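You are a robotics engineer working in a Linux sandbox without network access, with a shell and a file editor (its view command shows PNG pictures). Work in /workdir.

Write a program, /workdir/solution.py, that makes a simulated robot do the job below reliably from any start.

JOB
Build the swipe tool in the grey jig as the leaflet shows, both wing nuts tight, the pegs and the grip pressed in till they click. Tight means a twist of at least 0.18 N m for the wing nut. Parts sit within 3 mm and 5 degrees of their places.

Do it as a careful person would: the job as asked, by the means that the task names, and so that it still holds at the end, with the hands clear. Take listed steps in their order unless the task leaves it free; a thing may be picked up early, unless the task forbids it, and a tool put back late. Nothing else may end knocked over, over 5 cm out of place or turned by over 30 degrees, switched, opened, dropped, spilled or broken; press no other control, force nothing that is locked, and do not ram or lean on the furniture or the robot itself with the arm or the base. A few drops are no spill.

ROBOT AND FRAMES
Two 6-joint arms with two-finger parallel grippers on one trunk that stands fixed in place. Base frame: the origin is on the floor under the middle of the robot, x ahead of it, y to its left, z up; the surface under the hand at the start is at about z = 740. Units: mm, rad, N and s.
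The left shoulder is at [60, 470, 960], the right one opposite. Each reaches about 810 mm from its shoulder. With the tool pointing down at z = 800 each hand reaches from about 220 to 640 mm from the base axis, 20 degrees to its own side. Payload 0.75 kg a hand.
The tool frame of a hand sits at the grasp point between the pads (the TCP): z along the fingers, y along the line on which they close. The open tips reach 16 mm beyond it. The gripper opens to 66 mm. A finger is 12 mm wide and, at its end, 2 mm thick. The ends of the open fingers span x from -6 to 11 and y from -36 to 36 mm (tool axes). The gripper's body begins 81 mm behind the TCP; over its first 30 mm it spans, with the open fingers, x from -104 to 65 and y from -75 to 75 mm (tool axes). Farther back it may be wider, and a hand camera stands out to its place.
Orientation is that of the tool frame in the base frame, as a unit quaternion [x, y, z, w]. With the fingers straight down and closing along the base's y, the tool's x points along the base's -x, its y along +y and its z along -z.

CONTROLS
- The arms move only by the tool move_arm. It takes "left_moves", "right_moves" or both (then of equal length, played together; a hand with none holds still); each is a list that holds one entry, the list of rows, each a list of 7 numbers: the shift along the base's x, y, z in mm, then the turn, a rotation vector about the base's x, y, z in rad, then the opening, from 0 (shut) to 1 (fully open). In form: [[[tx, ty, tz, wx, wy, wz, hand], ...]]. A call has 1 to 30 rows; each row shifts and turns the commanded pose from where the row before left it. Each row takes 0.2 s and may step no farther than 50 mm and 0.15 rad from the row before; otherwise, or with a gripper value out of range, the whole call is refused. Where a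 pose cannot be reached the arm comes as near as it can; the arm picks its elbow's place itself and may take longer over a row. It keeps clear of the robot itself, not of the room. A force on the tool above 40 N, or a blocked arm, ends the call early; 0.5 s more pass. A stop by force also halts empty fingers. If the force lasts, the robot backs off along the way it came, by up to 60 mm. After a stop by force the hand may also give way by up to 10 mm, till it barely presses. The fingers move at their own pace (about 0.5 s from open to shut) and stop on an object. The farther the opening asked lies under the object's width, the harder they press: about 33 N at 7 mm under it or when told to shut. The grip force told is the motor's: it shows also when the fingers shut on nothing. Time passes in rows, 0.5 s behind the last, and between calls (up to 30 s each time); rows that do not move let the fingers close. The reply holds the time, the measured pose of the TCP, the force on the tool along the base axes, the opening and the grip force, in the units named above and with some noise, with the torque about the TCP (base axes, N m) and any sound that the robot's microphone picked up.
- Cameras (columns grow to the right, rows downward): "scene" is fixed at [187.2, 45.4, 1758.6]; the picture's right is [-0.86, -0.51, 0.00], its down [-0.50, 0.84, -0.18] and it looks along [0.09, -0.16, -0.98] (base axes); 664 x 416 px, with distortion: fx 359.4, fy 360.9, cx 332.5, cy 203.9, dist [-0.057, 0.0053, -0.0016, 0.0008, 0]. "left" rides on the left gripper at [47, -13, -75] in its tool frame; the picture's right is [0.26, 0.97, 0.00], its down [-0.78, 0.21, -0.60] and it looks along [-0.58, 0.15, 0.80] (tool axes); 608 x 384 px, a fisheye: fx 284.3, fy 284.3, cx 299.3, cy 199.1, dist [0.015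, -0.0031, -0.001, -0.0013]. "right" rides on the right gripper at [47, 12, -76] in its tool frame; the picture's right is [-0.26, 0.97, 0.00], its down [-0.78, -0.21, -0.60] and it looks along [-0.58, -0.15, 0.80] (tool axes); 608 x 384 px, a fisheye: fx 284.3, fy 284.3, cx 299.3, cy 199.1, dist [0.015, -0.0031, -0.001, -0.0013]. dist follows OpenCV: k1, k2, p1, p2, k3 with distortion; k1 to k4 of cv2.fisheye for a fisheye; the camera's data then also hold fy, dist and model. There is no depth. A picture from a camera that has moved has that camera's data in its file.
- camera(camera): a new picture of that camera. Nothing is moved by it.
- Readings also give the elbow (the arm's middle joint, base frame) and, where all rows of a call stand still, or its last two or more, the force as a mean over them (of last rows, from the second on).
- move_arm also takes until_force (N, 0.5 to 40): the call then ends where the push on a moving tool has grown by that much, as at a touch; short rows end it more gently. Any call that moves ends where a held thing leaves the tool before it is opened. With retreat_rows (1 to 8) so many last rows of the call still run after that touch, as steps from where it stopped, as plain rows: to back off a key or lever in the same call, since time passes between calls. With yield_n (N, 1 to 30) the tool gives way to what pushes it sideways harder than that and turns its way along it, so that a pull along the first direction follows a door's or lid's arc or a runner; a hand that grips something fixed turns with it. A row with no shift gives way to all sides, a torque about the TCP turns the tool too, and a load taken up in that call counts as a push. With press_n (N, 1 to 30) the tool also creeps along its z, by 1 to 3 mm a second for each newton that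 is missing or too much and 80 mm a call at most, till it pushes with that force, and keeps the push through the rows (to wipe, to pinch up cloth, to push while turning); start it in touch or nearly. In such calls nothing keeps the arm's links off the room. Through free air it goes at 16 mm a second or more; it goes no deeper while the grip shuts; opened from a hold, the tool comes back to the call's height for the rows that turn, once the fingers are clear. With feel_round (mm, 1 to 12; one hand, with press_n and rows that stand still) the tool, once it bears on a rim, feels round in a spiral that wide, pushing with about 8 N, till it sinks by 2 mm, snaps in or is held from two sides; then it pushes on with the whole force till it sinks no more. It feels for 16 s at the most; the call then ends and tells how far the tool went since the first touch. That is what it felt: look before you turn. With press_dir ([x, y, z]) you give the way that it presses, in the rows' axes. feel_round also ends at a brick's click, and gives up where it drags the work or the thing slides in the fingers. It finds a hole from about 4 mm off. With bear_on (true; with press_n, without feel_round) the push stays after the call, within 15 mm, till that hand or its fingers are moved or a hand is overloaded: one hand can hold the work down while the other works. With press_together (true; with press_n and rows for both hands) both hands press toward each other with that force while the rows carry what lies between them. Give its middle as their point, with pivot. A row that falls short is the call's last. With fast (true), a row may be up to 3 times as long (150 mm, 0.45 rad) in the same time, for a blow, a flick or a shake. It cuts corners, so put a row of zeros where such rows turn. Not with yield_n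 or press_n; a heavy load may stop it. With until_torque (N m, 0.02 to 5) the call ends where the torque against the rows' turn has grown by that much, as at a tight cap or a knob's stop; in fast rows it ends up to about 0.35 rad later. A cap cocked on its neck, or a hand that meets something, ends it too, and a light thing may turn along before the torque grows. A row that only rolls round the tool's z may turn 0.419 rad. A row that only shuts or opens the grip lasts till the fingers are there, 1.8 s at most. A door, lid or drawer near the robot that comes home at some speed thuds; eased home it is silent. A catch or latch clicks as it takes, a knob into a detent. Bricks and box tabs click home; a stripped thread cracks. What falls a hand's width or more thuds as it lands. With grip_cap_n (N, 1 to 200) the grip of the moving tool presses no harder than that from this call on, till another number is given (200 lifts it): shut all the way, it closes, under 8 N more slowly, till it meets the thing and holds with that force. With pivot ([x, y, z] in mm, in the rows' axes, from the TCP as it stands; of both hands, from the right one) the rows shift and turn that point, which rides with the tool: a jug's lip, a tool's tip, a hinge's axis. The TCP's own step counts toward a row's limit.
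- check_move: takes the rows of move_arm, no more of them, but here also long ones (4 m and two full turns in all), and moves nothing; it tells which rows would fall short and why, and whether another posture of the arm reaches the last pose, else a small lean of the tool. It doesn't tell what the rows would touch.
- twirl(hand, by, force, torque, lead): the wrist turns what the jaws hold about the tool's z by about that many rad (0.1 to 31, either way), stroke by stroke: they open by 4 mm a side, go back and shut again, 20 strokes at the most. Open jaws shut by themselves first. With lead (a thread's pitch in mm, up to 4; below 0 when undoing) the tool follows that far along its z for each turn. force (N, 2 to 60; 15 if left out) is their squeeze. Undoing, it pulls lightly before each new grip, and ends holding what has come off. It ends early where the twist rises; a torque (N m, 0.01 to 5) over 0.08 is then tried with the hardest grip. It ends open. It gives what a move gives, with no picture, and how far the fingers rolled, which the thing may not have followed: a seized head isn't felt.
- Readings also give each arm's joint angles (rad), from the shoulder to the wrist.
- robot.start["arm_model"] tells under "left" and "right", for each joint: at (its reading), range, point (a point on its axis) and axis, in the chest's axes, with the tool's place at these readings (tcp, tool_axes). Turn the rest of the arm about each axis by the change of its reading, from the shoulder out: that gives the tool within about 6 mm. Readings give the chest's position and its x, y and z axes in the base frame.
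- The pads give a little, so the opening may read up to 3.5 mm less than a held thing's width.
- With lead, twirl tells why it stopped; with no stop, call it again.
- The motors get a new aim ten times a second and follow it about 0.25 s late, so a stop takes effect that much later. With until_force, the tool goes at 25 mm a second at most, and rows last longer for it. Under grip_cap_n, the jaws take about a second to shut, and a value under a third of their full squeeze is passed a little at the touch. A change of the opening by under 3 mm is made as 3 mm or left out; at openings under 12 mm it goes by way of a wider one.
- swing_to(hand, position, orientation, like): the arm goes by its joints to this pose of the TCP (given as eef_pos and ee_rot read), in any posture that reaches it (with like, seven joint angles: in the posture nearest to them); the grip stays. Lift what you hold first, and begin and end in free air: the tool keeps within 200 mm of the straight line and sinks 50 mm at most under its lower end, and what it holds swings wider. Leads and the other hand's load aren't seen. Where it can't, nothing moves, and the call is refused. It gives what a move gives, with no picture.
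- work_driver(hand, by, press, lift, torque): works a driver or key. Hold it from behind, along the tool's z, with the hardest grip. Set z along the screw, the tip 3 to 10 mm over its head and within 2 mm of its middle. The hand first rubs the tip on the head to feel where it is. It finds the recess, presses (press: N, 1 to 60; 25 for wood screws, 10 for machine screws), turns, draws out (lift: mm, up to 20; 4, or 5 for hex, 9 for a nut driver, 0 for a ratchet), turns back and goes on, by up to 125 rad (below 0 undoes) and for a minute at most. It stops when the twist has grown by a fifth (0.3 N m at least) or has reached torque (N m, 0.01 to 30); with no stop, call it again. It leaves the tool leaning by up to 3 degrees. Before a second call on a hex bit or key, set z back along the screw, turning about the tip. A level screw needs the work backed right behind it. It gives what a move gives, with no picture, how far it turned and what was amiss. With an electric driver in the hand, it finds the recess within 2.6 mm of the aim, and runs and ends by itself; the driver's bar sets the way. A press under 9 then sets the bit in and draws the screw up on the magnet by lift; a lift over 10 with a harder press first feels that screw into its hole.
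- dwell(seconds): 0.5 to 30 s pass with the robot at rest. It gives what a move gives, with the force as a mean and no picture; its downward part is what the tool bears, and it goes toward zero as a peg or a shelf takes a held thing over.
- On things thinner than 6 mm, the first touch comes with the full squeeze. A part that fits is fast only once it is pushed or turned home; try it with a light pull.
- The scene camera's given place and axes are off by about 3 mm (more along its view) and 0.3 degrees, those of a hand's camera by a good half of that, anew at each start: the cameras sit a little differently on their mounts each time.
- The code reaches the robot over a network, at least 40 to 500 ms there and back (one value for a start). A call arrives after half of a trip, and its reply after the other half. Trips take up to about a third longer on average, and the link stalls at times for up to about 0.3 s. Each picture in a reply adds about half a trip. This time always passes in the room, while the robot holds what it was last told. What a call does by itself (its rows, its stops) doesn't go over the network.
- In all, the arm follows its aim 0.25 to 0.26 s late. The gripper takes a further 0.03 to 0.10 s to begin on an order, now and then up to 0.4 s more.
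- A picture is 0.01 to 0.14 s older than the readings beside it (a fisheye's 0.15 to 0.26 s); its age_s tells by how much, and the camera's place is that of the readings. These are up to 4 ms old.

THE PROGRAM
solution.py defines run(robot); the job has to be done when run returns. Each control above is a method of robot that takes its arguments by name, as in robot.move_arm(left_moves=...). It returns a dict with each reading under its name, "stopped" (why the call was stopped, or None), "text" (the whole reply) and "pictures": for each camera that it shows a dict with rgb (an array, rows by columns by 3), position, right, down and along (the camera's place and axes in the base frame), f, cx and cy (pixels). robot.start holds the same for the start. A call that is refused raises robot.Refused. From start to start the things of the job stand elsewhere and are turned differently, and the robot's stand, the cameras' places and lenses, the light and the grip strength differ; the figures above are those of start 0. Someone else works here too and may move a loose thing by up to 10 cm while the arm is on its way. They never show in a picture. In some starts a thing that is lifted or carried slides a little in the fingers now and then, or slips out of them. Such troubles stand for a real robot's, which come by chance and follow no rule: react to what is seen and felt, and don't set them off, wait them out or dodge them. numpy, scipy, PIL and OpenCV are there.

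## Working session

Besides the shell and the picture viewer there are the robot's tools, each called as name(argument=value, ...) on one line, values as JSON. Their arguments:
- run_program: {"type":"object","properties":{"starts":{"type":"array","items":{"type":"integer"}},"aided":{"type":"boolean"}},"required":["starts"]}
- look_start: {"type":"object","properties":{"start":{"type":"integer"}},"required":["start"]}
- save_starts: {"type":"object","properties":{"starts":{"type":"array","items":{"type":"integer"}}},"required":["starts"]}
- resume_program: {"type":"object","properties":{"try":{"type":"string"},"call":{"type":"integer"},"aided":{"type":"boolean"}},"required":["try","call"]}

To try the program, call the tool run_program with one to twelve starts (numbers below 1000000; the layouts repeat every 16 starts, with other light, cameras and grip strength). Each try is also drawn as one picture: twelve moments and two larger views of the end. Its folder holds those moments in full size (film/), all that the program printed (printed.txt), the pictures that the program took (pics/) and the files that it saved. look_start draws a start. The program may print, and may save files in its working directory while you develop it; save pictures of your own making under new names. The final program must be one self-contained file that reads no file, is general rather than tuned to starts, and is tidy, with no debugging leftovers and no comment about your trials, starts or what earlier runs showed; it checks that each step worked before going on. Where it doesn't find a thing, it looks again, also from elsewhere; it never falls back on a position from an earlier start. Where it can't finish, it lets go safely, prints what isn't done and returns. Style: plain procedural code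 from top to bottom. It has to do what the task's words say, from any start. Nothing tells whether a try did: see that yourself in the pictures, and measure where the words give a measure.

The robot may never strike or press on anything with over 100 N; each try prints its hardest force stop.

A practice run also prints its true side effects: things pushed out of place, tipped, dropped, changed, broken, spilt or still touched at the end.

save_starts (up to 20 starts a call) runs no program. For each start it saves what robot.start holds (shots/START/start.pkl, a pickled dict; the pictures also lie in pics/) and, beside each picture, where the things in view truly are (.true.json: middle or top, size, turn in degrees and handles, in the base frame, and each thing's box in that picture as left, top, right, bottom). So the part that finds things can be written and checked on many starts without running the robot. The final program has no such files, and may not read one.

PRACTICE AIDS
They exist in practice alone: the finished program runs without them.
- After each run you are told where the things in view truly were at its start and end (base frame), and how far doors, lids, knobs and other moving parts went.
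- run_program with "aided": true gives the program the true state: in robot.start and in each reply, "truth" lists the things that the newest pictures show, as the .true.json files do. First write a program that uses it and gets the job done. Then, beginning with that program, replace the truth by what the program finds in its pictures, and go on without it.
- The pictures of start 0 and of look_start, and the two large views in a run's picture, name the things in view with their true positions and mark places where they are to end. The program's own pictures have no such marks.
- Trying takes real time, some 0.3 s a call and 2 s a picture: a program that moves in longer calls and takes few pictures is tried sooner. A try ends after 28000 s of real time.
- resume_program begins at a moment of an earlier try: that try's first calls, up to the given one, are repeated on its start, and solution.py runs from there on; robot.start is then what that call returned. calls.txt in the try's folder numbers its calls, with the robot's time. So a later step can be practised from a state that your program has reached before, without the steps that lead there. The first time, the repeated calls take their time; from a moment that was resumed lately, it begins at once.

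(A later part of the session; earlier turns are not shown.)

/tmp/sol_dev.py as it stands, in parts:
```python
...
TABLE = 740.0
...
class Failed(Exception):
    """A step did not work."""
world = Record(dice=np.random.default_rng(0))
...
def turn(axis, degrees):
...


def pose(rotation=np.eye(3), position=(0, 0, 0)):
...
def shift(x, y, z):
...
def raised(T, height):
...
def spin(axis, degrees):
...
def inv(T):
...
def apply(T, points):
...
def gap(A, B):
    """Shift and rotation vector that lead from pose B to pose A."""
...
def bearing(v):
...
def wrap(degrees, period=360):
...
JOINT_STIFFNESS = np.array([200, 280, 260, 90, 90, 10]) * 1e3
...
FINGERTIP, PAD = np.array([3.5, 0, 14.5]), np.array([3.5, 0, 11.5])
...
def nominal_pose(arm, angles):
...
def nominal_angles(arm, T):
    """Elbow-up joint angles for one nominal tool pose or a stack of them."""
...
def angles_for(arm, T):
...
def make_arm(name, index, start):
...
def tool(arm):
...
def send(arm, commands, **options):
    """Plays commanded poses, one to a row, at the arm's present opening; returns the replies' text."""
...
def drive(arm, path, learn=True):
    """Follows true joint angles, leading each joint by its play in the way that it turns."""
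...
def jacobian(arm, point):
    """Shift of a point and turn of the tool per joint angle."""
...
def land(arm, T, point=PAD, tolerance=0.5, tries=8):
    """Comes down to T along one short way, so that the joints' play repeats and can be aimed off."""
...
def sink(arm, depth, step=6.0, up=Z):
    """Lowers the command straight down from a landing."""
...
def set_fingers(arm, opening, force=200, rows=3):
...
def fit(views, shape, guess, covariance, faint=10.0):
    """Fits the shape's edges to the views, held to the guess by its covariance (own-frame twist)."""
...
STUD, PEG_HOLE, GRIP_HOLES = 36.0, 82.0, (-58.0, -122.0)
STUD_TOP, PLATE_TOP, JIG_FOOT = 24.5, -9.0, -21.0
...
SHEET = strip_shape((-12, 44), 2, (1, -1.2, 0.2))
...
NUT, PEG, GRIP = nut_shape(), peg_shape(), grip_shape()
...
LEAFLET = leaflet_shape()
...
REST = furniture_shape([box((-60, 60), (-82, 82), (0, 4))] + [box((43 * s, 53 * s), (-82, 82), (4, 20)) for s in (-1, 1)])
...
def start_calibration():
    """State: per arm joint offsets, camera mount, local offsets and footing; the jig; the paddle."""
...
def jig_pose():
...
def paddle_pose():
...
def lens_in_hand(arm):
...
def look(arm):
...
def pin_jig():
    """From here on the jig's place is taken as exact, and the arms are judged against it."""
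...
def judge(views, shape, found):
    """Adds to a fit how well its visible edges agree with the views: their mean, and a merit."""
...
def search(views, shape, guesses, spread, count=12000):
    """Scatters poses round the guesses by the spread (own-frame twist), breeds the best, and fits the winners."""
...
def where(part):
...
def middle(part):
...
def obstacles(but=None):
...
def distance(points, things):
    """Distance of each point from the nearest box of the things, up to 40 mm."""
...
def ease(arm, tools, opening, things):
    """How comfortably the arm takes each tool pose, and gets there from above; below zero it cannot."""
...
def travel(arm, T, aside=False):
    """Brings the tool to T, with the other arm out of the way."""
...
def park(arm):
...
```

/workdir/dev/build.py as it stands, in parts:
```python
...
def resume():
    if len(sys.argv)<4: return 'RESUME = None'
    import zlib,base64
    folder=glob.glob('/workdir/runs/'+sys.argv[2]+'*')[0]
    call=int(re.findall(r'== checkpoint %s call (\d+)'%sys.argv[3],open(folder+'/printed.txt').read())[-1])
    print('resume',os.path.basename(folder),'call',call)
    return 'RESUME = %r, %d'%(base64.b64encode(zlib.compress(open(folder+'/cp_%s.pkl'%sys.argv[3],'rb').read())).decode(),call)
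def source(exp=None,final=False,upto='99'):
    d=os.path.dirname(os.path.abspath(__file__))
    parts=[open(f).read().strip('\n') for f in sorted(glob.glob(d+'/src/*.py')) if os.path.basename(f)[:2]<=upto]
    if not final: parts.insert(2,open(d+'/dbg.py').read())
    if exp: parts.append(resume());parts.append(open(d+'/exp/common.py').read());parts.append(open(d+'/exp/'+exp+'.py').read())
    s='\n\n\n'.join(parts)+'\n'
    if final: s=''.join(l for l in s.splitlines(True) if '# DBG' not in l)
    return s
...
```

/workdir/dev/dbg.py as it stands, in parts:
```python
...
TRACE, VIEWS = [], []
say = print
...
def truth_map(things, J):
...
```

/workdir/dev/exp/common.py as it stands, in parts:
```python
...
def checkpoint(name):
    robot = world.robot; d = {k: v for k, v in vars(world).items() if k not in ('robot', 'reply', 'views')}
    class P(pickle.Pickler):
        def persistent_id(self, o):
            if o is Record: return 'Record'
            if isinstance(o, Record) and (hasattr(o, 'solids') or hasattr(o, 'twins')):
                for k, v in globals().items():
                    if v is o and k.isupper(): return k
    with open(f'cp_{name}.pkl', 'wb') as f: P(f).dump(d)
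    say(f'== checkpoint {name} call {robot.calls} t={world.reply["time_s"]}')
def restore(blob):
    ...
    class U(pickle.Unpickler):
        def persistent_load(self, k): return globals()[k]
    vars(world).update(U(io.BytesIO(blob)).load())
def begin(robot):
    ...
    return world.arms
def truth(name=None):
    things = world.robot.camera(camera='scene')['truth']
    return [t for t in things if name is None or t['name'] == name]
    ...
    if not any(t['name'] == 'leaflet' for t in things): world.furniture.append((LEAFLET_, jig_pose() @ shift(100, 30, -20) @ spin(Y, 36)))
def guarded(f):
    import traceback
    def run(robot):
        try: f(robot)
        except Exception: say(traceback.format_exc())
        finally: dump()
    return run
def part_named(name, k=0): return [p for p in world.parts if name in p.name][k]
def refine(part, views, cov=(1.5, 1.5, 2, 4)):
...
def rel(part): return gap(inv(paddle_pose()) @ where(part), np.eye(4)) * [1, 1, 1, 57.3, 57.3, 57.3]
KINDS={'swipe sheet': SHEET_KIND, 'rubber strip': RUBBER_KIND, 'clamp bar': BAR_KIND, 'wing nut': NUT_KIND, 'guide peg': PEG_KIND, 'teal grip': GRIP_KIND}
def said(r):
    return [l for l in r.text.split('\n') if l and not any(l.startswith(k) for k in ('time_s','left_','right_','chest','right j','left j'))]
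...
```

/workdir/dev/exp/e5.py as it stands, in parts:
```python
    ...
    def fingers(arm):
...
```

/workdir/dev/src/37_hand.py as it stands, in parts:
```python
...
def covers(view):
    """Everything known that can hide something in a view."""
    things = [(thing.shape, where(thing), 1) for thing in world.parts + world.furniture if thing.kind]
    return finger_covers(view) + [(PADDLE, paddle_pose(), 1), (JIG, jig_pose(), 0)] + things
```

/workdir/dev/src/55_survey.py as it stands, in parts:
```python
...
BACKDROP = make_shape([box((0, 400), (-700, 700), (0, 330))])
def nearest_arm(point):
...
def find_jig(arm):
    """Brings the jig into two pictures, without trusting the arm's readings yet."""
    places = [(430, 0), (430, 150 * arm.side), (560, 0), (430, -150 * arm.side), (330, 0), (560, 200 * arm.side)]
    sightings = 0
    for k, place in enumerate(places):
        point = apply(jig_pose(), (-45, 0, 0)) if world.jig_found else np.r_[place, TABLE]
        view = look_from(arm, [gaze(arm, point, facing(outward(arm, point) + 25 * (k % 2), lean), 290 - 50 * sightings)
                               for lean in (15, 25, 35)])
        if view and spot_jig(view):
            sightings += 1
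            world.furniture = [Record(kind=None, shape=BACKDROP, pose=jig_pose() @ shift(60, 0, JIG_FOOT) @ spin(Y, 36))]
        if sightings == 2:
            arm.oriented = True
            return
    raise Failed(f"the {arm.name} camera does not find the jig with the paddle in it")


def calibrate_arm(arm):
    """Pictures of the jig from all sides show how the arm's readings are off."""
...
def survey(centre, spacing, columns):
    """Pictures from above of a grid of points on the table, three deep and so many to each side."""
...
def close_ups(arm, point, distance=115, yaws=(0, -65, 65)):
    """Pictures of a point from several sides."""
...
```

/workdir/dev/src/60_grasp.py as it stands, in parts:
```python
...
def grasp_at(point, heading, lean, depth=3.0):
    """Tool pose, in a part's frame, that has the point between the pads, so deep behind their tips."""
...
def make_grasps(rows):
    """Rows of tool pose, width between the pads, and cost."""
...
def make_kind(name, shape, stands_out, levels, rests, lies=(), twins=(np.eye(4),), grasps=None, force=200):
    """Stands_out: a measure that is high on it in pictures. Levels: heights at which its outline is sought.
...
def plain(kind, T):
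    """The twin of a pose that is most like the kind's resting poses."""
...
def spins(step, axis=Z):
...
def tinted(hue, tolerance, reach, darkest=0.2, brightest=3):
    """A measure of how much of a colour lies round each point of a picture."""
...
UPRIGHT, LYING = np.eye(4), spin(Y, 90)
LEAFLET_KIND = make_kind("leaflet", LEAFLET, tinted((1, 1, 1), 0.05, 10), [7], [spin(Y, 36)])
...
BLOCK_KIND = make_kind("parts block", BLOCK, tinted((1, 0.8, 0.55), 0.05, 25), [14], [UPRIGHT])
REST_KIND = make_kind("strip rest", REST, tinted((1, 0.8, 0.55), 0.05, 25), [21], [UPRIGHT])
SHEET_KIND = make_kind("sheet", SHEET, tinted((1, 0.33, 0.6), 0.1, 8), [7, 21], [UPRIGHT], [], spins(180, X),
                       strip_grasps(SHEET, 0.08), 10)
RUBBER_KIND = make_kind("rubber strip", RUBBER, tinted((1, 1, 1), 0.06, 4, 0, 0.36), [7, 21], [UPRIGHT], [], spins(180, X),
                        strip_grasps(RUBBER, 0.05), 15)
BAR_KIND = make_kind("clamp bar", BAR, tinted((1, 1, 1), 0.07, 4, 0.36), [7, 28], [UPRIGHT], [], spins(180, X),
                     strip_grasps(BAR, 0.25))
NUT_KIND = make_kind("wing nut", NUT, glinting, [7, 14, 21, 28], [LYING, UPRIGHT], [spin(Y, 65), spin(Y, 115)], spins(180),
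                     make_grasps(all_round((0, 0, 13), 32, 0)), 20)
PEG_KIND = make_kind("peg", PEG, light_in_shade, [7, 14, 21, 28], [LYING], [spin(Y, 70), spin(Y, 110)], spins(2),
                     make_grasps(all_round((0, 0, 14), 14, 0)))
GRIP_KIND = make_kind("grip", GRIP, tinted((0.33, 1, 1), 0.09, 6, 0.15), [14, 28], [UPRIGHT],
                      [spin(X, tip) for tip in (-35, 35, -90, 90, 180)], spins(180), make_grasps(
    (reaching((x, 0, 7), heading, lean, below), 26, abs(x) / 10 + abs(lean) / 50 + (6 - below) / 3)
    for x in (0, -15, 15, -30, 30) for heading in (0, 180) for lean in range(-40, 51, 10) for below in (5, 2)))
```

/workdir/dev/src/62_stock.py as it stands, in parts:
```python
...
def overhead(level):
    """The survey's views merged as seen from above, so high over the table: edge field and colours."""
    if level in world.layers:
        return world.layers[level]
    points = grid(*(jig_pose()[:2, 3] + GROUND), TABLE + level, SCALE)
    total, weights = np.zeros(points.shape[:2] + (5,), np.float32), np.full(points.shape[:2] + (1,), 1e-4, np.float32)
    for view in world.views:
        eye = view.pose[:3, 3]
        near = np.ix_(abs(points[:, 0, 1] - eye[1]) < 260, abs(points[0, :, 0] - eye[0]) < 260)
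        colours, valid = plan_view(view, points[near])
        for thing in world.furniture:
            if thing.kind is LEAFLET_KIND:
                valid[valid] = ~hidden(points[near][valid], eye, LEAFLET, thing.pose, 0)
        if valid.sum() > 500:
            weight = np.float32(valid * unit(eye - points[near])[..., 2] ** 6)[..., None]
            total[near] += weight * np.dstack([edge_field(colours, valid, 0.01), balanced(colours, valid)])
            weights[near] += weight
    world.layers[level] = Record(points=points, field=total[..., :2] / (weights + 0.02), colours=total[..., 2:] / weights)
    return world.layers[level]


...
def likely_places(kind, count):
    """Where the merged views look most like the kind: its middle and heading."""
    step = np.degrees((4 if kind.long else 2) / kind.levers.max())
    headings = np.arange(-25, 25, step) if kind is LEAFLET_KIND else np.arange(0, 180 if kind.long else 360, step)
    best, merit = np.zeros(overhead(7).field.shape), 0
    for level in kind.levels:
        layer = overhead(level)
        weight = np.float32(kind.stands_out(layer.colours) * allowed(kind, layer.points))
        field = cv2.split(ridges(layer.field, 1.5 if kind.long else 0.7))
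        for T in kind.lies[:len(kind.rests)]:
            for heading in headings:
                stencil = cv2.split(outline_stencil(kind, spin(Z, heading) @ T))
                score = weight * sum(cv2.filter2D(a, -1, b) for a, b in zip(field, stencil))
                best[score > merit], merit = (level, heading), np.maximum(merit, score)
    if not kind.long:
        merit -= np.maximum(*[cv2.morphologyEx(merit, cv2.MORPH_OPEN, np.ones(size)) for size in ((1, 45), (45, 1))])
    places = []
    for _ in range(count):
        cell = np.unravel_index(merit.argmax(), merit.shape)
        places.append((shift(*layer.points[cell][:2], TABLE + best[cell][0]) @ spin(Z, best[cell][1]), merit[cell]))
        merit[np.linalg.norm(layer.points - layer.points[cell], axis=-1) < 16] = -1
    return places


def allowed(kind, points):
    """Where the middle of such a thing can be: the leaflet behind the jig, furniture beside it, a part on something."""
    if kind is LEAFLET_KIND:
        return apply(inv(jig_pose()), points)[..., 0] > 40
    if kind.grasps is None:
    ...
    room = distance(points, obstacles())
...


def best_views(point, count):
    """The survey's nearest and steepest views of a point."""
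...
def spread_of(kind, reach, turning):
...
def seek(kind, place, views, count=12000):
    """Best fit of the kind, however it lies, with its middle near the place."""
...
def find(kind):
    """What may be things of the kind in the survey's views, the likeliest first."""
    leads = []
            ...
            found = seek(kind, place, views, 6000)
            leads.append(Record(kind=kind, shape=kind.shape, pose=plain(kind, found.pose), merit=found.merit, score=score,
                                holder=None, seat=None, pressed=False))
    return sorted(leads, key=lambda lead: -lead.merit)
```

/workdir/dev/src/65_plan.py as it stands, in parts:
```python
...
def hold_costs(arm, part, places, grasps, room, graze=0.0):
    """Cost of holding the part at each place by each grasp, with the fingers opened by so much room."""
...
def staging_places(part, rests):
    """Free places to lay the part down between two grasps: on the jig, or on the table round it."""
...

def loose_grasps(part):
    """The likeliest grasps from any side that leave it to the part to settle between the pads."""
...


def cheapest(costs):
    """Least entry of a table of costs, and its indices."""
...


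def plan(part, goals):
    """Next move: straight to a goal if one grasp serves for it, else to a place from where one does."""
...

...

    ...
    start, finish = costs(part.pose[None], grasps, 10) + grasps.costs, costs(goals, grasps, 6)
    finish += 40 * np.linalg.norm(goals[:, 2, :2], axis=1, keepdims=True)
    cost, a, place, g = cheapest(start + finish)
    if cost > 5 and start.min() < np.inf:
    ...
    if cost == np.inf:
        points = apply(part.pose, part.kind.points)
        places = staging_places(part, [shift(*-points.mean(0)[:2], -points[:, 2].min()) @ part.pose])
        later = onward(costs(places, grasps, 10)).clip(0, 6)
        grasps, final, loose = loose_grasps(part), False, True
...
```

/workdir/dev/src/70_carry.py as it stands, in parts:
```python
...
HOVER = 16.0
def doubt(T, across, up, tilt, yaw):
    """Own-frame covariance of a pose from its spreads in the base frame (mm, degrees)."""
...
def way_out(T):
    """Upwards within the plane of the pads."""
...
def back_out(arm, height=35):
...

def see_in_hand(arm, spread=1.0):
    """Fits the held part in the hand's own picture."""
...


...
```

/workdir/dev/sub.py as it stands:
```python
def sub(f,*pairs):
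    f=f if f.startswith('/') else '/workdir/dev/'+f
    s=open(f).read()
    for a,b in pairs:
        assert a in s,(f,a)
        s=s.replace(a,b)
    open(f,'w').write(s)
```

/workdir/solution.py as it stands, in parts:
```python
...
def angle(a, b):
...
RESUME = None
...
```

```bash
cd /workdir/dev; python3 - <<'E'
from sub import sub
sub('src/60_grasp.py',('''REST_KIND = make_kind("strip rest", REST, tinted((1, 0.8, 0.55), 0.05, 25), [21], [UPRIGHT])
''',''),
("[LYING], [spin(Y, 70), spin(Y, 110)], spins(2),","[LYING], [spin(Y, 70), spin(Y, 110), spin(Y, 180)], spins(2),"))
sub('src/62_stock.py',
('''            leads.append(Record(kind=kind, shape=kind.shape, pose=plain(kind, found.pose), merit=found.merit, score=score,
                                holder=None, seat=None, pressed=False))
    return sorted(leads, key=lambda lead: -lead.merit)
''','''            leads.append(Record(kind=kind, shape=kind.shape, pose=plain(kind, found.pose), merit=found.merit,
                                rank=found.merit * max(score, 0) ** 0.4, holder=None, seat=None, pressed=False))
    return sorted(leads, key=lambda lead: -(lead.merit if kind.long else lead.rank))
'''),
('''"""Where the merged views look most like the kind: its middle and heading."""''','''"""Where the merged views look most like the kind: poses of its middle, and their scores."""'''),
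("the leaflet behind the jig, furniture beside it","the leaflet behind the jig, the block beside it"))
sub('src/37_hand.py',("(thing.shape, where(thing), 1) for thing in world.parts + world.furniture if thing.kind]","(thing.shape, where(thing), 1) for thing in world.parts + world.furniture if thing.shape is not BACKDROP]"))
sub('src/55_survey.py',("[Record(kind=None, shape=BACKDROP, pose=jig_pose() @ shift(60, 0, JIG_FOOT) @ spin(Y, 36))]","[Record(shape=BACKDROP, pose=jig_pose() @ shift(60, 0, JIG_FOOT) @ spin(Y, 36))]"))
sub('src/62_stock.py',("if thing.kind is LEAFLET_KIND:","if thing.shape is LEAFLET:"))
sub('src/65_plan.py',("    finish += 40 * np.linalg.norm(goals[:, 2, :2], axis=1, keepdims=True)\n","    finish += slants(goals)\n"),
('''def cheapest(costs):''','''def slants(places):
    """Cost of each place's slant, against the most upright one."""
    slant = np.linalg.norm(places[:, 2, :2], axis=1, keepdims=True)
    return 40 * (slant - slant.min())


def best_place(arm, places):
    """The place that suits the way in which the arm's part now sits in the fingers."""
    grasp = make_grasps([(inv(arm.held.in_hand), arm.width, 0)])
    costs = hold_costs(arm, arm.held, places, grasp, 6, 2) + slants(places)
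    if costs.min() == np.inf:
        raise Failed(f"the {arm.held.kind.name} sits badly in the fingers")
    return places[costs.argmin()]


def cheapest(costs):'''),
('''def loose_grasps(part):''','''def as_it_is(part):
    """The part's present attitude as a resting pose."""
    points = apply(where(part), part.kind.points)
    return shift(*-points.mean(0)[:2], -points[:, 2].min()) @ where(part)


def loose_grasps(part):'''),
('''        points = apply(part.pose, part.kind.points)
        places = staging_places(part, [shift(*-points.mean(0)[:2], -points[:, 2].min()) @ part.pose])
''','''        places = staging_places(part, [as_it_is(part)])
'''))
E
cat > src/61_seats.py <<'E'
# ---------------------------------------------------------------- the leaflet's steps

def make_seat(name, kind, place, entry, release, turns, joints=((0, 0, 0),), snaps=False):
    """Place: in the paddle's frame. Entry, release: heights at which the part first touches, and is let go.
    Turns: ways round that it may go in. Joints: points of the part that have to match the paddle."""
    return Record(name=name, kind=kind, place=shift(*place), entry=entry, release=release, joints=joints, snaps=snaps,
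                  goals=shift(*place[:2], release) @ turns)


HOLES = ((0, -STUD, 0), (0, STUD, 0))
SEATS = [make_seat("sheet", SHEET_KIND, (0, 0, 0), STUD_TOP, 8, np.array([spin(Y, -tip) for tip in (0, 3, 6)]), (*HOLES, (30, 0, 0))),
         make_seat("rubber strip", RUBBER_KIND, (0, 0, 2), STUD_TOP, 10, spins(180), HOLES),
         make_seat("clamp bar", BAR_KIND, (0, 0, 5), STUD_TOP, 13, spins(180), HOLES),
         make_seat("first wing nut", NUT_KIND, (0, -STUD, 11), STUD_TOP, 18, spins(10)),
         make_seat("second wing nut", NUT_KIND, (0, STUD, 11), STUD_TOP, 18, spins(10)),
         make_seat("first peg", PEG_KIND, (0, -PEG_HOLE, 0), 7.6, 2, spins(10), snaps=True),
         make_seat("second peg", PEG_KIND, (0, PEG_HOLE, 0), 7.6, 2, spins(10), snaps=True),
         make_seat("grip", GRIP_KIND, (np.mean(GRIP_HOLES), 0, 0), 8, 2, spins(180), ((-32, 0, 0), (32, 0, 0)), True)]


def joints(part, seat):
    return apply(inv(paddle_pose()) @ where(part), seat.joints)


def height(part, seat):
    return joints(part, seat)[:, 2].max()


def engaged(part, seat):
    """Whether the part is on its studs or in its holes, if not yet home."""
    off = np.linalg.norm((joints(part, seat)[:, None] - apply(seat.place, seat.joints))[..., :2], axis=-1)
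    return off.min(1).max() < 3 and height(part, seat) < seat.release + 3.5 and where(part)[2, 2] > 0.9
E
cat > src/64_locate.py <<'E'
def locate(part, arm=None):
    """Takes close-ups of where the part is thought to be; tells whether it is there."""
    kind, part.seen_by = part.kind, arm or nearest_arm(middle(part))
    views = close_ups(part.seen_by, middle(part), 150 if kind.long else 115)
    if not views:
        return False
    best = search(views, part.shape, part.pose[None], spread_of(kind, 1.5, 0.1), 2000)
    for _ in range(2):
        place = shift(*apply(best.pose, kind.middle)) @ spin(Z, bearing(best.pose[:, 0]))
        best = max(best, seek(kind, place, views), key=lambda found: found.merit)
    report_locate(part, best, views)  # DBG
    if best.match > 0.115:
        part.pose = plain(kind, best.pose)
    return best.match > 0.115


def gather(kind):
    """Adds what is missing of a kind to the stock, where the survey shows it and close-ups bear it out."""
    def is_new(lead):
        return all(np.linalg.norm(middle(lead) - middle(part)) > 12 for part in world.parts)

    missing, found = sum(seat.kind is kind for seat in SEATS) - sum(part.kind is kind for part in world.parts), []
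    for lead in find(kind)[:2 + 2 * missing]:
        if len(found) < missing and is_new(lead) and locate(lead) and is_new(lead):
            found.append(lead)
            world.parts.append(lead)
    return found


def take_stock():
    """Surveys the table and finds the leaflet, the block, the parts, and the rest that the strips lie on."""
    survey(apply(jig_pose(), (-30, 0, 0)), 140, 3)
    world.furniture = [lead for lead in find(LEAFLET_KIND)[:1] if lead.merit > 3.5] or world.furniture
    world.layers = {}
    world.furniture += [lead for lead in find(BLOCK_KIND)[:1] if lead.merit > 6.5]
    strips = [part for kind in (SHEET_KIND, RUBBER_KIND, BAR_KIND) for part in gather(kind) if part.pose[2, 3] > TABLE + 15]
    if strips:
        centre = np.mean([middle(part) for part in strips], 0)
        T = shift(*centre[:2], TABLE) @ spin(Z, bearing(strips[0].pose[:, 1]))
        found = fit(best_views(centre, 8), REST, T, doubt(T, 5, 0.3, 0.2, 1))
        world.furniture.append(Record(shape=REST, pose=found.pose, holder=None))
    for kind in (GRIP_KIND, NUT_KIND, PEG_KIND):
        gather(kind)


def hunt(kind, last_seen=None):
    """Looks for a missing part with new pictures: round where it was last seen, then all over the table."""
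    everywhere = apply(jig_pose(), (-30, 0, 0)) + world.dice.uniform(-40, 40, 3)
    for area in [(last_seen, 85, 1), (everywhere, 120, 4)][last_seen is None:]:
        world.views = []
        survey(*area)
        for part in gather(kind):
            return part
    raise Failed(f"a {kind.name} is nowhere to be seen")


def confirm(part):
    """The part, located anew wherever it has got to."""
    if locate(part):
        return part
    world.parts.remove(part)
    return hunt(part.kind, middle(part))
E
python3 - <<'E'
s=open('/workdir/dev/src/70_carry.py').read()
s=s[:s.index('def see_in_hand')]+'''def see_in_hand(arm):
    """Fits the held part in the hand's own picture: as it was grasped, unless it has clearly slid."""
    part, view = arm.held, look(arm)
    guess, back = view.tool @ part.grasped, np.kron(np.eye(2), part.grasped[:3, :3].T)
    spread = np.diag([0.7, 0.5, 0.7, 0.015, 0.04, 0.015])
    found = judge([view], part.shape, fit([view], part.shape, guess, back @ spread ** 2 @ back.T))
    slid = search([view], part.shape, guess[None], abs(back) @ (3, 0.4, 3, 0.015, 0.12, 0.015), 3000)
    report_hand(part, view, found, slid)  # DBG
    if slid.merit > 1.25 * found.merit + 0.3:
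        found, part.grasped = slid, inv(view.tool) @ slid.pose
    part.in_hand = inv(view.tool) @ found.pose


def grasp(part, move):
    """Closes the fingers on the part, after a last look at it from just above."""
    arm, up = move.arm, way_out(part.pose @ move.grasp)
    set_fingers(arm, move.width + (7 if move.loose else 11))
    travel(arm, shift(*up * (HOVER + 14)) @ part.pose @ move.grasp)
    land(arm, shift(*up * HOVER) @ part.pose @ move.grasp, tolerance=2, tries=2)
    view = look(arm)
    found = judge([view], part.shape, fit([view], part.shape, part.pose, doubt(part.pose, 0.8, 0.5, 1, 1.5)))
    report_hover(part, view, found)  # DBG
    if found.match < 0.04:
        raise Failed(f"the {part.kind.name} is not where it was")
    part.pose = found.pose
    T = part.pose @ move.grasp
    land(arm, shift(*up * HOVER) @ T, tolerance=0.8, tries=4)
    sink(arm, (tool(arm) - T)[:3, 3] @ up, 8, up)
    print('   at grasp', gap(tool(arm), T) * [1, 1, 1, 57, 57, 57])  # DBG
    width = set_fingers(arm, 0, part.kind.force, rows=7)
    print('   width', width, 'of', round(move.width, 1))  # DBG
    if width < 1 or not move.loose and not -4.5 < width - move.width < 2:
        raise Failed(f"the fingers have not got the {part.kind.name} properly")
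    part.grasped, part.holder, arm.held = inv(tool(arm)) @ part.pose, arm, part
    part.grasped[1, 3] = inv(move.grasp)[1, 3]
    part.in_hand = part.grasped


def take(part, goals):
    """Picks the part up for its next move towards the goals."""
    move = plan(part, goals)
    if move.arm is not part.seen_by and locate(part, move.arm):
        move = plan(part, goals)
    report_plan(part, move)  # DBG
    grasp(part, move)
    back_out(move.arm)
    if not move.loose:
        see_in_hand(move.arm)
    return move


def let_go(arm):
    part = arm.held
    if part:
        part.pose, part.holder, arm.held = plain(part.kind, where(part)), None, None
    set_fingers(arm, arm.width + 11)
    back_out(arm)


def put_down(arm, place):
    part = arm.held
    T = place @ inv(part.in_hand)
    travel(arm, raised(T, 30))
    land(arm, raised(T, 10), tolerance=1.5, tries=3)
    sink(arm, (where(part) - place)[2, 3])
    print('   put', gap(where(part), place) * [1, 1, 1, 57, 57, 57])  # DBG
    let_go(arm)


def recover():
    """After a mishap: lays down what is still held, and gets the hands open and up."""
    for arm in world.arms:
        part = arm.held
        if part and arm.width > 1 and not any(seat.kind is part.kind and engaged(part, seat) for seat in SEATS):
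            try:
                back_out(arm)
                put_down(arm, best_place(arm, staging_places(part, [as_it_is(part)])))
            except Failed:
                let_go(arm)
        elif not arm.parked:
            let_go(arm)
'''
open('/workdir/dev/src/70_carry.py','w').write(s)
E
cat > src/75_insert.py <<'E'
# ---------------------------------------------------------------- getting a part into its seat

NUDGES = ((0, 0), (0.9, 0), (-0.9, 0), (0, 0.8), (0, -0.8), (1.8, 0), (-1.8, 0))


def push(arm, seat):
    """Presses the held part straight down, ever harder, unless it stands on a rim; then takes the load off."""
    part, base, fix, heard = arm.held, arm.command, np.zeros(3), ""
    start, pads = where(part)[:3, 3], apply(tool(arm), PAD)
    give = jacobian(arm, pads)[2] / JOINT_STIFFNESS
    for force in range(4, 41, 4):
        heard += send(arm, [nominal_pose(arm, nominal_angles(arm, shift(*fix) @ base) - force * give)] * 2)
        moved, load = where(part)[:3, 3] - start, np.linalg.norm(world.reply[arm.name + "_wrist_force"])
        fix = np.r_[fix[:2] - 0.5 * moved[:2], moved[2]]
        report_push(arm, seat, force, heard)  # DBG
        if force >= 16 and height(part, seat) > seat.entry - 1 or force >= 28 and "snap" in heard or load > 33:
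            break
    central = np.linalg.norm((pads - start)[:2]) < 8
    part.pressed = central and height(part, seat) < 1.5
    send(arm, [shift(*fix) @ base] * 2)


def line_up(arm, seat, nudge):
    """Brings the held part to just above its seat; the nudge counts along and across the camera's view."""
    def over(room):
        return paddle_pose() @ raised(goal, seat.entry + room - seat.release) @ inv(part.in_hand)

    part, goal = arm.held, inv(paddle_pose()) @ best_place(arm, paddle_pose() @ seat.goals)
    travel(arm, over(20))
    see_in_hand(arm)
    tip = apply(part.in_hand, (0, 0, -seat.entry * seat.snaps))
    land(arm, over(6), tip, 1, tries=3)
    see_in_hand(arm)
    sight = bearing((where(part) - tool(arm) @ lens_in_hand(arm))[:3, 3])
    error = land(arm, shift(*turn(Z, sight) @ (*nudge, 0)) @ over(2), tip, 0.4)
    report_over(arm, seat, nudge, error)  # DBG


def insert(arm, seat):
    """Lowers the held part onto its studs or presses it into its holes, and lets go."""
    part = arm.held
    for nudge in NUDGES:
        line_up(arm, seat, nudge)
        sink(arm, 4)
        if seat.snaps:
            push(arm, seat)
        else:
            sink(arm, 4)
        see_in_hand(arm)
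        report_over(arm, seat, 'down', 0)  # DBG
        if height(part, seat) < seat.entry - 3:
            if not seat.snaps:
                sink(arm, max(height(part, seat) - seat.release, 0) + 1)
            report_over(arm, seat, 'release', 0)  # DBG
            return let_go(arm)
        back_out(arm, 20)
    raise Failed(f"the {seat.name} does not go in")
E
cat > src/80_nut.py <<'E'
# ---------------------------------------------------------------- tightening a wing nut

HEADINGS = np.arange(0, -360, -5)
WING_LEAD, SNUG, TIGHT = 62.0, 0.2, 0.42


def boss_grasp(heading, lean, roll):
    """The fingers close on the nut's boss, so that their sides drive the wings."""
    return spin(Z, heading) @ shift(0, 0, 7) @ spin(X, roll) @ grasp_at((0, 0, 5), 0, lean, 7.5)


def orbits(part, seat):
    """For each arm and slant of the hand: how far it can circle the nut from each heading, and where wide fingers fit."""
    found, things = [], obstacles(part)
    for lean in range(-40, 41, 10):
        for roll in range(-24, 25, 8):
            grasps = spins(5)[-np.arange(72)] @ boss_grasp(0, lean, roll)
            tools = paddle_pose() @ seat.place @ grasps
            for arm in world.arms:
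                narrow, wide = [ease(arm, tools, opening + 0.3 * abs(roll), things) > 1 for opening in (27, 43)]
                angles = angles_for(arm, tools)
                onward = narrow & np.roll(narrow, -1) & (abs(angles - np.roll(angles, -1, 0)).max(1) < 0.3)
                spans = 5 * np.array([np.r_[np.roll(onward, -k), False].argmin() for k in range(72)])
                found.append(Record(arm=arm, grasps=grasps, spans=spans, wide=wide, roll=abs(roll), lean=abs(lean)))
    return found


def plan_stroke(part, options, snug):
    """The stroke that turns the nut farthest; once it is snug, the one with the surest hold."""
    best = Record(worth=-np.inf)
    leads = (HEADINGS - bearing((inv(paddle_pose()) @ part.pose)[:, 0])) % 180
    for option in options:
        progress = option.spans + WING_LEAD - leads
        worth = np.minimum(progress, 40 if snug else 360) - (4 if snug else 1) * np.clip(45 + 15 * snug - leads, 0, None)
        worth -= 2 * option.roll + 0.5 * option.lean + 30 * (option.arm is not part.seen_by) + 0.2 * snug * leads
        worth[(leads < 14) | (leads > 108) | (leads < 65) & ~option.wide | (option.spans < 15) | (progress < 15)] = -np.inf
        k = worth.argmax()
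        if worth[k] > best.worth:
            best = Record(worth=worth[k], arm=option.arm, grasp=option.grasps[k], span=option.spans[k], lead=leads[k],
                          opening=(43 if leads[k] < 65 else 27) + 0.3 * option.roll, roll=option.roll)
    if best.worth == -np.inf:
        raise Failed("no hand can turn the wing nut any farther")
    return best


def twist(arm):
    """Torque against a clockwise turn: the mean of two readings that the joints' friction spoils differently."""
    torque, axis = np.array(world.reply[arm.name + "_torque"]), tool(arm)[:3, 2]
    return (torque[2] - 0.1 + torque @ axis / axis[2]) / 2


def on_stud(seat, height, yaw=0):
    return paddle_pose() @ shift(*seat.place[:2, 3], height) @ spin(Z, yaw)


def turn_nut(part, seat, stroke, snug):
    """One stroke, cut short when the nut is tight; returns the torque and how far the nut should have turned."""
    arm, axis = stroke.arm, on_stud(seat, height(part, seat))
    T = axis @ stroke.grasp
    up = way_out(T)
    set_fingers(arm, stroke.opening)
    travel(arm, shift(*up * 28) @ T)
    land(arm, shift(*up * 15) @ T, tolerance=1.0, tries=4)
    sink(arm, (tool(arm) - T)[:3, 3] @ up, 8, up)
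    width = set_fingers(arm, 0, rows=5)
    if width < 7:
        raise Failed("the fingers have missed the wing nut")
    turned, torque, log = 0, 0, []
    while turned < stroke.span and torque < TIGHT:
        step = min(8 if snug or torque > SNUG else 20, stroke.span - turned)
        turns = np.linspace(turned, turned + step, 2 + step // 7)[1:]
        drive(arm, angles_for(arm, np.array([axis @ shift(0, 0, -2 - a / 360) @ spin(Z, -a) @ stroke.grasp for a in turns])), learn=False)
        turned, torque = turned + step, twist(arm)
        log.append((turned, round(torque, 2), arm.width, (tool(arm) - axis @ spin(Z, -turned) @ stroke.grasp)[:3, 3].round(1)))  # DBG
    report_stroke(stroke, width, log)  # DBG
    set_fingers(arm, max(arm.width + 11, 27 + 0.3 * stroke.roll))
    back_out(arm, 24)
    part.seen_by = arm
    return torque, turned + WING_LEAD - stroke.lead


def see_nut(part, seat, turned):
    """Finds how the nut stands after a turn by about so much; returns how far it has truly turned."""
    view, before = look(part.seen_by), bearing((inv(paddle_pose()) @ part.pose)[:, 0])
    guesses = on_stud(seat, height(part, seat) - turned / 360) @ spins(15)[:12]
    found = search([view], NUT, guesses, np.array([0.3, 0.3, 0.4, 0.005, 0.005, 0.12]), 1500)
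    seen = inv(paddle_pose()) @ found.pose
    report_nut(part, view, found, turned, before)  # DBG
    if found.match < 0.07:
        raise Failed("the wing nut is not to be seen on its stud")
    part.pose = on_stud(seat, seen[2, 3], bearing(seen[:, 0]))
    return turned + wrap(before - bearing(seen[:, 0]) - turned, 180)


def tighten(part, seat):
    """Turns the nut stroke by stroke, until it is down on the bar and has twice held against the torque."""
    options, torque = orbits(part, seat), 0
    for _ in range(60):
        was_tight, snug = torque >= TIGHT, torque > SNUG
        torque, turned = turn_nut(part, seat, plan_stroke(part, options, snug), snug)
        turned = see_nut(part, seat, turned)
        if was_tight and torque >= TIGHT and abs(turned) < 25:
            if height(part, seat) > seat.place[2, 3] + 2.5:
                raise Failed("the wing nut sticks above the bar")
            return
    raise Failed("the wing nut does not get tight")
E
cat > src/90_main.py <<'E'
# ---------------------------------------------------------------- the job

def clear_the_way():
    """Moves one small part from where the sheet would shut it in; tells whether none is left there."""
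    for part in world.parts:
        if not part.kind.long and distance(apply(part.pose, part.kind.points), [(SHEET, paddle_pose())]).min() < 35:
            part = confirm(part)
            move = take(part, staging_places(part, part.kind.rests))
            put_down(move.arm, move.place)
            return False
    return True


def fill(seat):
    """Looks how far a seat's part has got and takes it one step farther; tells whether it is home."""
    loose = [part for part in world.parts if part.kind is seat.kind and not part.seat]
    target = apply(paddle_pose(), seat.place[:3, 3])
    part = confirm(min(loose, key=lambda part: np.linalg.norm(middle(part) - target))) if loose else hunt(seat.kind)
    report_state(part, seat)  # DBG
    if not engaged(part, seat):
        move = take(part, paddle_pose() @ seat.goals)
        if move.final:
            insert(move.arm, seat)
        else:
            put_down(move.arm, move.place)
    elif seat.snaps and not (part.pressed and height(part, seat) < 1.5):
        move = plan(part, part.pose[None])
        grasp(part, move)
        push(move.arm, seat)
        let_go(move.arm)
    elif seat.kind is NUT_KIND:
        tighten(part, seat)
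        part.seat = seat
    else:
        part.seat, part.pose = seat, paddle_pose() @ seat.place
    return part.seat is seat


def persist(step, *arguments):
    """Repeats a step until it tells that it is done, tidying up after each mishap."""
    mishaps = 0
    for _ in range(16):
        try:
            if step(*arguments):
                return
        except Failed as trouble:
            mishaps += 1
            if mishaps > 5:
                raise
            print(f"Trying again: {trouble}.")
            recover()
    raise Failed("a part keeps coming to lie wrongly")


def run(robot):
    world.robot, world.jig_found, world.parts, world.furniture, world.views = robot, False, [], [], []
    start_calibration()
    world.arms = [make_arm(name, index, robot.start) for index, name in enumerate(("left", "right"))]
    try:
        for arm in world.arms:
            calibrate_arm(arm)
        pin_jig()
        take_stock()
        persist(clear_the_way)
        for seat in SEATS:
            persist(fill, seat)
        print("The swipe tool is built.")
    except (Failed, robot.Refused) as trouble:
        undone = [seat.name for seat in SEATS if not any(part.seat is seat for part in world.parts)]
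        print(f"Given up: {trouble}. Not done: {', '.join(undone)}.")
    try:
        recover()
        for arm in world.arms:
            park(arm)
    except (Failed, robot.Refused) as trouble:
        print(f"The hands may not be clear: {trouble}.")
E
cat > /tmp/t4.py <<'E'
exec(open('/workdir/dev/data.py').read())
import tsearch
E
grep -n "truth" ../runs/026_start16/calls.txt | head -3; python3 - <<'E'
import pickle
class Record: pass
L=pickle.load(open('/workdir/runs/026_start16/log.pkl','rb'))
print([k for k in L['trace'][50]['reply']]); print(L['trace'][50]['reply']['text']); print(L['trace'][50]['reply'].get('truth'))
E
```

```text
['stopped', 'text', 'time_s', 'left_eef_pos', 'left_ee_rot', 'left_wrist_force', 'left_torque', 'left_width', 'left_grip_force', 'left_joint angles', 'left_elbow', 'right_eef_pos', 'right_ee_rot', 'right_wrist_force', 'right_torque', 'right_width', 'right_grip_force', 'right_joint angles', 'right_elbow', "left joints allow a turn about the tool's z of", 'chest position', 'chest axes', 'truth']
time_s: 181.6
left_eef_pos: [381.3, 167.9, 824.0]
left_ee_rot: [0.802, 0.594, -0.061, 0.036]
left_wrist_force: [-9.7, 7.7, 2.1]
left_torque: [-0.06, -0.21, -0.04]
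left_width: 66.0
left_grip_force: 0.0
left_joint angles: [0.693, 0.476, 0.0, 1.728, 0.173, 0.906, -1.279]
left_elbow: [206.1, 348.0, 1198.9]
right_eef_pos: [330.5, -442.8, 985.1]
right_ee_rot: [0.002, 0.999, 0.036, 0.004]
right_wrist_force: [2.7, 1.1, -0.2]
right_torque: [-0.11, 0.04, 0.02]
right_width: 66.0
right_grip_force: 0.2
right_joint angles: [0.049, -0.26, 0.0, 2.105, 0.075, 1.286, 0.031]
right_elbow: [39.9, -470.9, 1264.9]
left joints allow a turn about the tool's z of: [1.745, -4.363]
chest position: [0.0, 0.0, 959.9]
chest axes: [[1.0, 0.0, 0.0], [0.0, 1.0, 0.0], [0.0, 0.0, 1.0]]
[{'name': 'swipe sheet', 'centre': [378.0, 221.0, 761.0], 'size': [130.0, 56.0, 2.0], 'yaw': 2.0, 'tilt': 0, 'foot_top_z': [760.0, 762.0]}, {'name': 'rubber strip', 'centre': [380.0, 161.0, 761.0], 'size': [130.0, 20.0, 3.0], 'yaw': 2.0, 'tilt': 0, 'foot_top_z': [760.0, 763.0]}, {'name': 'clamp bar', 'centre': [383.0, 108.0, 763.0], 'size': [130.0, 22.0, 6.0], 'yaw': 2.0, 'tilt': 0, 'foot_top_z': [760.0, 766.0]}, {'name': 'wing nut', 'centre': [328.0, -292.0, 761.0], 'size': [32.0, 14.0, 18.0], 'yaw': -179.0, 'tilt': 90, 'foot_top_z': [754.0, 768.0]}, {'name': 'wing nut', 'centre': [277.0, -307.0, 747.0], 'size': [32.0, 14.0, 18.0], 'yaw': -32.0, 'tilt': 90, 'foot_top_z': [740.0, 754.0]}, {'name': 'guide peg', 'centre': [307.0, -197.0, 751.0], 'size': [14.0, 14.0, 32.0], 'yaw': -95.0, 'tilt': 111, 'foot_top_z': [739.0, 764.0]}, {'name': 'guide peg', 'centre': [429.0, -197.0, 751.0], 'size': [14.0, 14.0, 32.0], 'yaw': -105.0, 'tilt': 110, 'foot_top_z': [739.0, 763.0]}, {'name': 'teal grip', 'centre': [343.0, -410.0, 751.0], 'size': [26.0, 96.0, 22.0], 'yaw': 0.0, 'tilt': 0, 'foot_top_z': [740.0, 761.0]}, {'name': 'strip rest', 'centre': [380.0, 171.0, 750.0], 'size': [164.0, 120.0, 20.0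], 'yaw': -88.0, 'tilt': 0, 'foot_top_z': [740.0, 760.0]}, {'name': 'swipe paddle', 'centre': [378.0, -75.0, 768.0], 'size': [190.0, 165.0, 33.0], 'yaw': -90.0, 'tilt': 0, 'foot_top_z': [752.0, 785.0]}, {'name': 'parts block', 'centre': [390.0, -290.0, 750.0], 'size': [124.0, 180.0, 21.0], 'yaw': -90.0, 'tilt': 0, 'foot_top_z': [740.0, 761.0]}, {'name': 'teal t-shirt', 'centre': [403.0, -720.0, 770.0], 'corners': [[310.0, -625.0, 755.0], [393.0, -826.0, 753.0], [516.0, -756.0, 746.0], [404.0, -620.0, 749.0]], 'top_z': 828.0, 'own_corners': [[326.0, -699.0, 742.0], [392.0, -749.0, 745.0], [391.0, -806.0, 741.0], [348.0, -631.0, 741.0]], 'lies_open': 0.17, 'neck': [502.0, -745.0, 749.0]}]
```

```bash
cd /workdir/dev; cat >> dbg.py <<'E'
TRUE_NAME = {'sheet': 'swipe sheet', 'rubber strip': 'rubber strip', 'clamp bar': 'clamp bar', 'wing nut': 'wing nut', 'peg': 'guide peg', 'grip': 'teal grip'}
DEG = np.array([1, 1, 1, 57.3, 57.3, 57.3])
def vec(v, n=1): return '[' + ' '.join(f'{x:.{n}f}' for x in v) + ']'
def true_of(part, T=None):
    things = [t for t in getattr(world.robot, 'truth', []) if t['name'] == TRUE_NAME[part.kind.name]]
    if not things: return ''
    if getattr(world, 'things', None) is None: world.things = list(world.robot.seen.values())
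    m = apply(where(part) if T is None else T, part.kind.middle); M = truth_map(world.things, jig_pose())
    t = min(things, key=lambda t: np.linalg.norm(apply(M, t['centre']) - m))
    return f"true{vec(apply(M, t['centre']) - m, 0)} tilt {t.get('tilt')}"
def stamp(): return f"#{world.robot.calls} v{len(VIEWS) - 1}"
def mark(part, view, T): VIEWS[view.index].setdefault('fits', []).append((TRUE_NAME[part.kind.name], T))
def spot(part): return vec(apply(inv(paddle_pose()), middle(part)), 0)
def report_locate(part, best, views):
    for v in views: mark(part, v, best.pose)
    print(stamp(), 'locate', part.kind.name, part.seen_by.name[0], spot(part), 'n', len(views), f'match {best.match:.2f} merit {best.merit:.1f} moved', vec(apply(best.pose, part.kind.middle) - middle(part), 0), f'tilt {angle(plain(part.kind, best.pose)[:3, 2], Z):.0f}', true_of(part, best.pose))
def report_state(part, seat):
    world.tag = seat.name
    print(stamp(), '==', seat.name, spot(part), 'engaged' if engaged(part, seat) else 'loose', f'h {height(part, seat):.1f}' if engaged(part, seat) else '', 'pressed' * part.pressed)
def report_plan(part, m):
    lean = lambda T: round(angle((T @ m.grasp)[:3, 2], -Z))
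    print(stamp(), 'plan', m.arm.name[0], f'cost {m.cost:.1f}', 'loose' * m.loose, f'lean {lean(part.pose)}>{lean(m.place)}', 'at', vec(apply(m.grasp, PAD), 0), 'final' if m.final else 'stage ' + vec(apply(inv(paddle_pose()) @ m.place, part.kind.middle), 0))
def report_hover(part, view, f):
    mark(part, view, f.pose)
    print(stamp(), f'  hover share {f.share:.2f} match {f.match:.2f}', vec(gap(f.pose, part.pose) * DEG), true_of(part, f.pose))
def report_hand(part, view, f, slid):
    took = slid.merit > 1.25 * f.merit + 0.3; mark(part, view, f.pose); mark(part, view, slid.pose)
    own = lambda T: vec(gap(inv(view.tool) @ T, part.grasped) * DEG)
    print(stamp(), f'  hand {f.share:.2f} {f.match:.2f} {f.merit:.1f}', own(f.pose), f'SLID {slid.merit:.1f} {own(slid.pose)}' if took else f'({slid.merit:.1f})', 'cal' * bool(view.calibrated), true_of(part, (slid if took else f).pose))
def report_over(arm, seat, nudge, error):
    part = arm.held; r = inv(paddle_pose()) @ where(part)
    print(stamp(), f'  over {nudge} err {error:.1f}', vec(r[:3, 3] - (*seat.place[:2, 3], 0)), f'tilt {angle(r[:3, 2], Z):.1f} yaw {wrap(bearing(r[:, 0]), 180):.1f} F', vec(world.reply[arm.name + '_wrist_force'], 0), true_of(part))
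def report_push(arm, seat, force, heard):
    r = inv(paddle_pose()) @ where(arm.held)
    print(f'     push {force}', vec(r[:3, 3] - seat.place[:3, 3]), vec(world.reply[arm.name + '_wrist_force'], 0), 'snap' * heard.count('snap'))
def report_stroke(s, width, log):
    offs = np.array([l[3] for l in log])
    print(stamp(), f'  stroke {s.arm.name[0]} lean {angle(s.grasp[:3, 2], -Z):.0f} roll {s.roll} lead {s.lead:.0f} span {log[-1][0]}/{s.span} w {width}>{log[-1][2]} off {abs(offs[:, :2]).max():.1f} z {offs[:, 2].min():.1f}..{offs[:, 2].max():.1f} tq', ' '.join(f'{100 * l[1]:.0f}' for l in log))
def report_nut(part, view, f, turned, before):
    mark(part, view, f.pose); r = inv(paddle_pose()) @ f.pose
    print(f'      nut match {f.match:.2f} z {r[2, 3]:.1f} turned {turned:.0f}{wrap(before - bearing(r[:, 0]) - turned, 180):+.0f}', 'cal' * bool(view.calibrated), true_of(part, f.pose))
E
python3 - <<'E'
from sub import sub
sub('exp/common.py',
("            if o is Record: return 'Record'\n","            if o is Record: return 'Record'\n            if any(o is s for s in SEATS): return 'SEATS[%d]' % SEATS.index(o)\n"),
("return globals()[k]","return eval(k)"),
("not in ('robot', 'reply', 'views')}","not in ('robot', 'reply', 'views', 'layers')}"),
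("    say(f'== checkpoint {name} call {robot.calls} t={world.reply[\"time_s\"]}')","    print(f'== checkpoint {name} call {robot.calls} t={world.reply[\"time_s\"]} cpu={time.process_time():.0f}')"))
sub('build.py',("open(folder+'/printed.txt')","open(folder+'/debug.txt')"),("folder=glob.glob('/workdir/runs/'+sys.argv[2]+'*')[0]","folder=sorted(glob.glob('/workdir/runs/'+sys.argv[2]+'*'),key=len)[0]"))
s=open('exp/common.py').read()
a,b=s.index('def truth(name'),s.index('def guarded')
s=s[:a]+s[b:]
s=s[:s.index('def part_named')]+"KINDS={'swipe sheet': SHEET_KIND, 'rubber strip': RUBBER_KIND, 'clamp bar': BAR_KIND, 'wing nut': NUT_KIND, 'guide peg': PEG_KIND, 'teal grip': GRIP_KIND}\n"
open('exp/common.py','w').write(s)
E
cat > exp/full.py <<'E'
@guarded
def run(robot):
    begin(robot)
    try:
        if not RESUME:
            world.tag = 'cal'
            for arm in world.arms: calibrate_arm(arm)
            pin_jig(); world.tag = 'survey'; take_stock(); checkpoint('stock')
        if not any(p.seat for p in world.parts): persist(clear_the_way)
        for k, seat in enumerate(SEATS):
            if not any(p.seat is seat for p in world.parts):
                persist(fill, seat); checkpoint(f's{k}')
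        say('built', world.reply['time_s'], 'calls', world.robot.calls, 'views', len(VIEWS), 'cpu', round(time.process_time()))
    except (Failed, robot.Refused) as trouble:
        say('GIVEN UP', world.tag, trouble)
    recover()
    for arm in world.arms: park(arm)
E
python3 build.py full; python3 -m pyflakes ../solution.py 2>/dev/null | head
```

```text
1970 lines
```

run_program(starts=[0,3], aided=true)

```text
start 0: the program ran to its end; ended at 1967 s after 926 calls; force stops 1, the hardest at 40 N; side effects: none; picture: runs/027_start0/film.png
truly, at the start (base frame, mm): swipe sheet middle [378.0, 221.0, 761.0], turned 2.0 degrees; rubber strip middle [380.0, 161.0, 761.0], turned 2.0 degrees; clamp bar middle [383.0, 108.0, 763.0], turned 2.0 degrees; wing nut middle [328.0, -292.0, 761.0], turned -179.0 degrees; wing nut middle [277.0, -307.0, 747.0], turned -32.0 degrees; guide peg middle [307.0, -197.0, 751.0], turned -95.0 degrees; guide peg middle [429.0, -197.0, 751.0], turned -105.0 degrees; teal grip middle [343.0, -410.0, 751.0], turned 0.0 degrees; parts block middle [390.0, -290.0, 750.0], turned -90.0 degrees; swipe paddle middle [378.0, -75.0, 768.0], turned -90.0 degrees; strip rest middle [380.0, 171.0, 750.0], turned -88.0 degrees; leaflet middle [719.0, -195.0, 873.0], turned -90.0 degrees
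truly, at the end (base frame, mm): swipe sheet middle [462.0, -75.0, 762.0], turned -91.0 degrees; rubber strip middle [445.0, -74.0, 764.0], turned 89.0 degrees; clamp bar middle [446.0, -74.0, 769.0], turned -90.0 degrees; wing nut middle [445.0, -111.0, 781.0], turned -14.0 degrees; wing nut middle [383.0, -140.0, 758.0], turned 85.0 degrees; guide peg middle [307.0, -197.0, 751.0], turned -95.0 degrees; guide peg middle [429.0, -197.0, 751.0], turned -105.0 degrees; teal grip middle [343.0, -410.0, 751.0], turned 0.0 degrees; parts block middle [390.0, -290.0, 750.0], turned -90.0 degrees; teal t-shirt middle [403.0, -720.0, 770.0], its own corners (two of the hem, then the upper outer ends) [[326.0, -699.0, 742.0], [392.0, -749.0, 745.0], [391.0, -806.0, 741.0], [348.0, -631.0, 741.0]], the middle of its top edge [502.0, -745.0, 749.0], 17% lying open; strip rest middle [380.0, 171.0, 750.0], turned -88.0 degrees; swipe paddle middle [378.0, -75.0, 768.0], turned -90.0 degrees
GIVEN UP second wing nut a part keeps coming to lie wrongly

start 3: the program ran to its end; ended at 1016 s after 408 calls; force stops 1, the hardest at 45 N; side effects: none; picture: runs/027_start3/film.png
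truly, at the start (base frame, mm): swipe sheet middle [483.0, 240.0, 761.0], turned 4.0 degrees; rubber strip middle [488.0, 180.0, 761.0], turned 4.0 degrees; clamp bar middle [492.0, 127.0, 763.0], turned 4.0 degrees; wing nut middle [322.0, -236.0, 747.0], turned -84.0 degrees; wing nut middle [425.0, -373.0, 747.0], turned -155.0 degrees; guide peg middle [597.0, -205.0, 747.0], turned -14.0 degrees; guide peg middle [296.0, -293.0, 747.0], turned -52.0 degrees; teal grip middle [293.0, -75.0, 751.0], turned 165.0 degrees; swipe paddle middle [428.0, -25.0, 768.0], turned -90.0 degrees; strip rest middle [487.0, 190.0, 750.0], turned -86.0 degrees; parts block middle [440.0, -240.0, 750.0], turned -90.0 degrees; leaflet middle [704.0, 46.0, 873.0], turned -87.0 degrees
truly, at the end (base frame, mm): swipe sheet middle [511.0, -24.0, 762.0], turned -90.0 degrees; rubber strip middle [495.0, -25.0, 764.0], turned -90.0 degrees; clamp bar middle [496.0, -24.0, 769.0], turned -90.0 degrees; wing nut middle [322.0, -236.0, 747.0], turned -84.0 degrees; wing nut middle [425.0, -373.0, 747.0], turned -155.0 degrees; guide peg middle [597.0, -205.0, 747.0], turned -14.0 degrees; guide peg middle [296.0, -293.0, 747.0], turned -52.0 degrees; teal grip middle [293.0, -75.0, 751.0], turned 165.0 degrees; strip rest middle [487.0, 190.0, 750.0], turned -86.0 degrees
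GIVEN UP first wing nut the fingers have not got the wing nut properly
```

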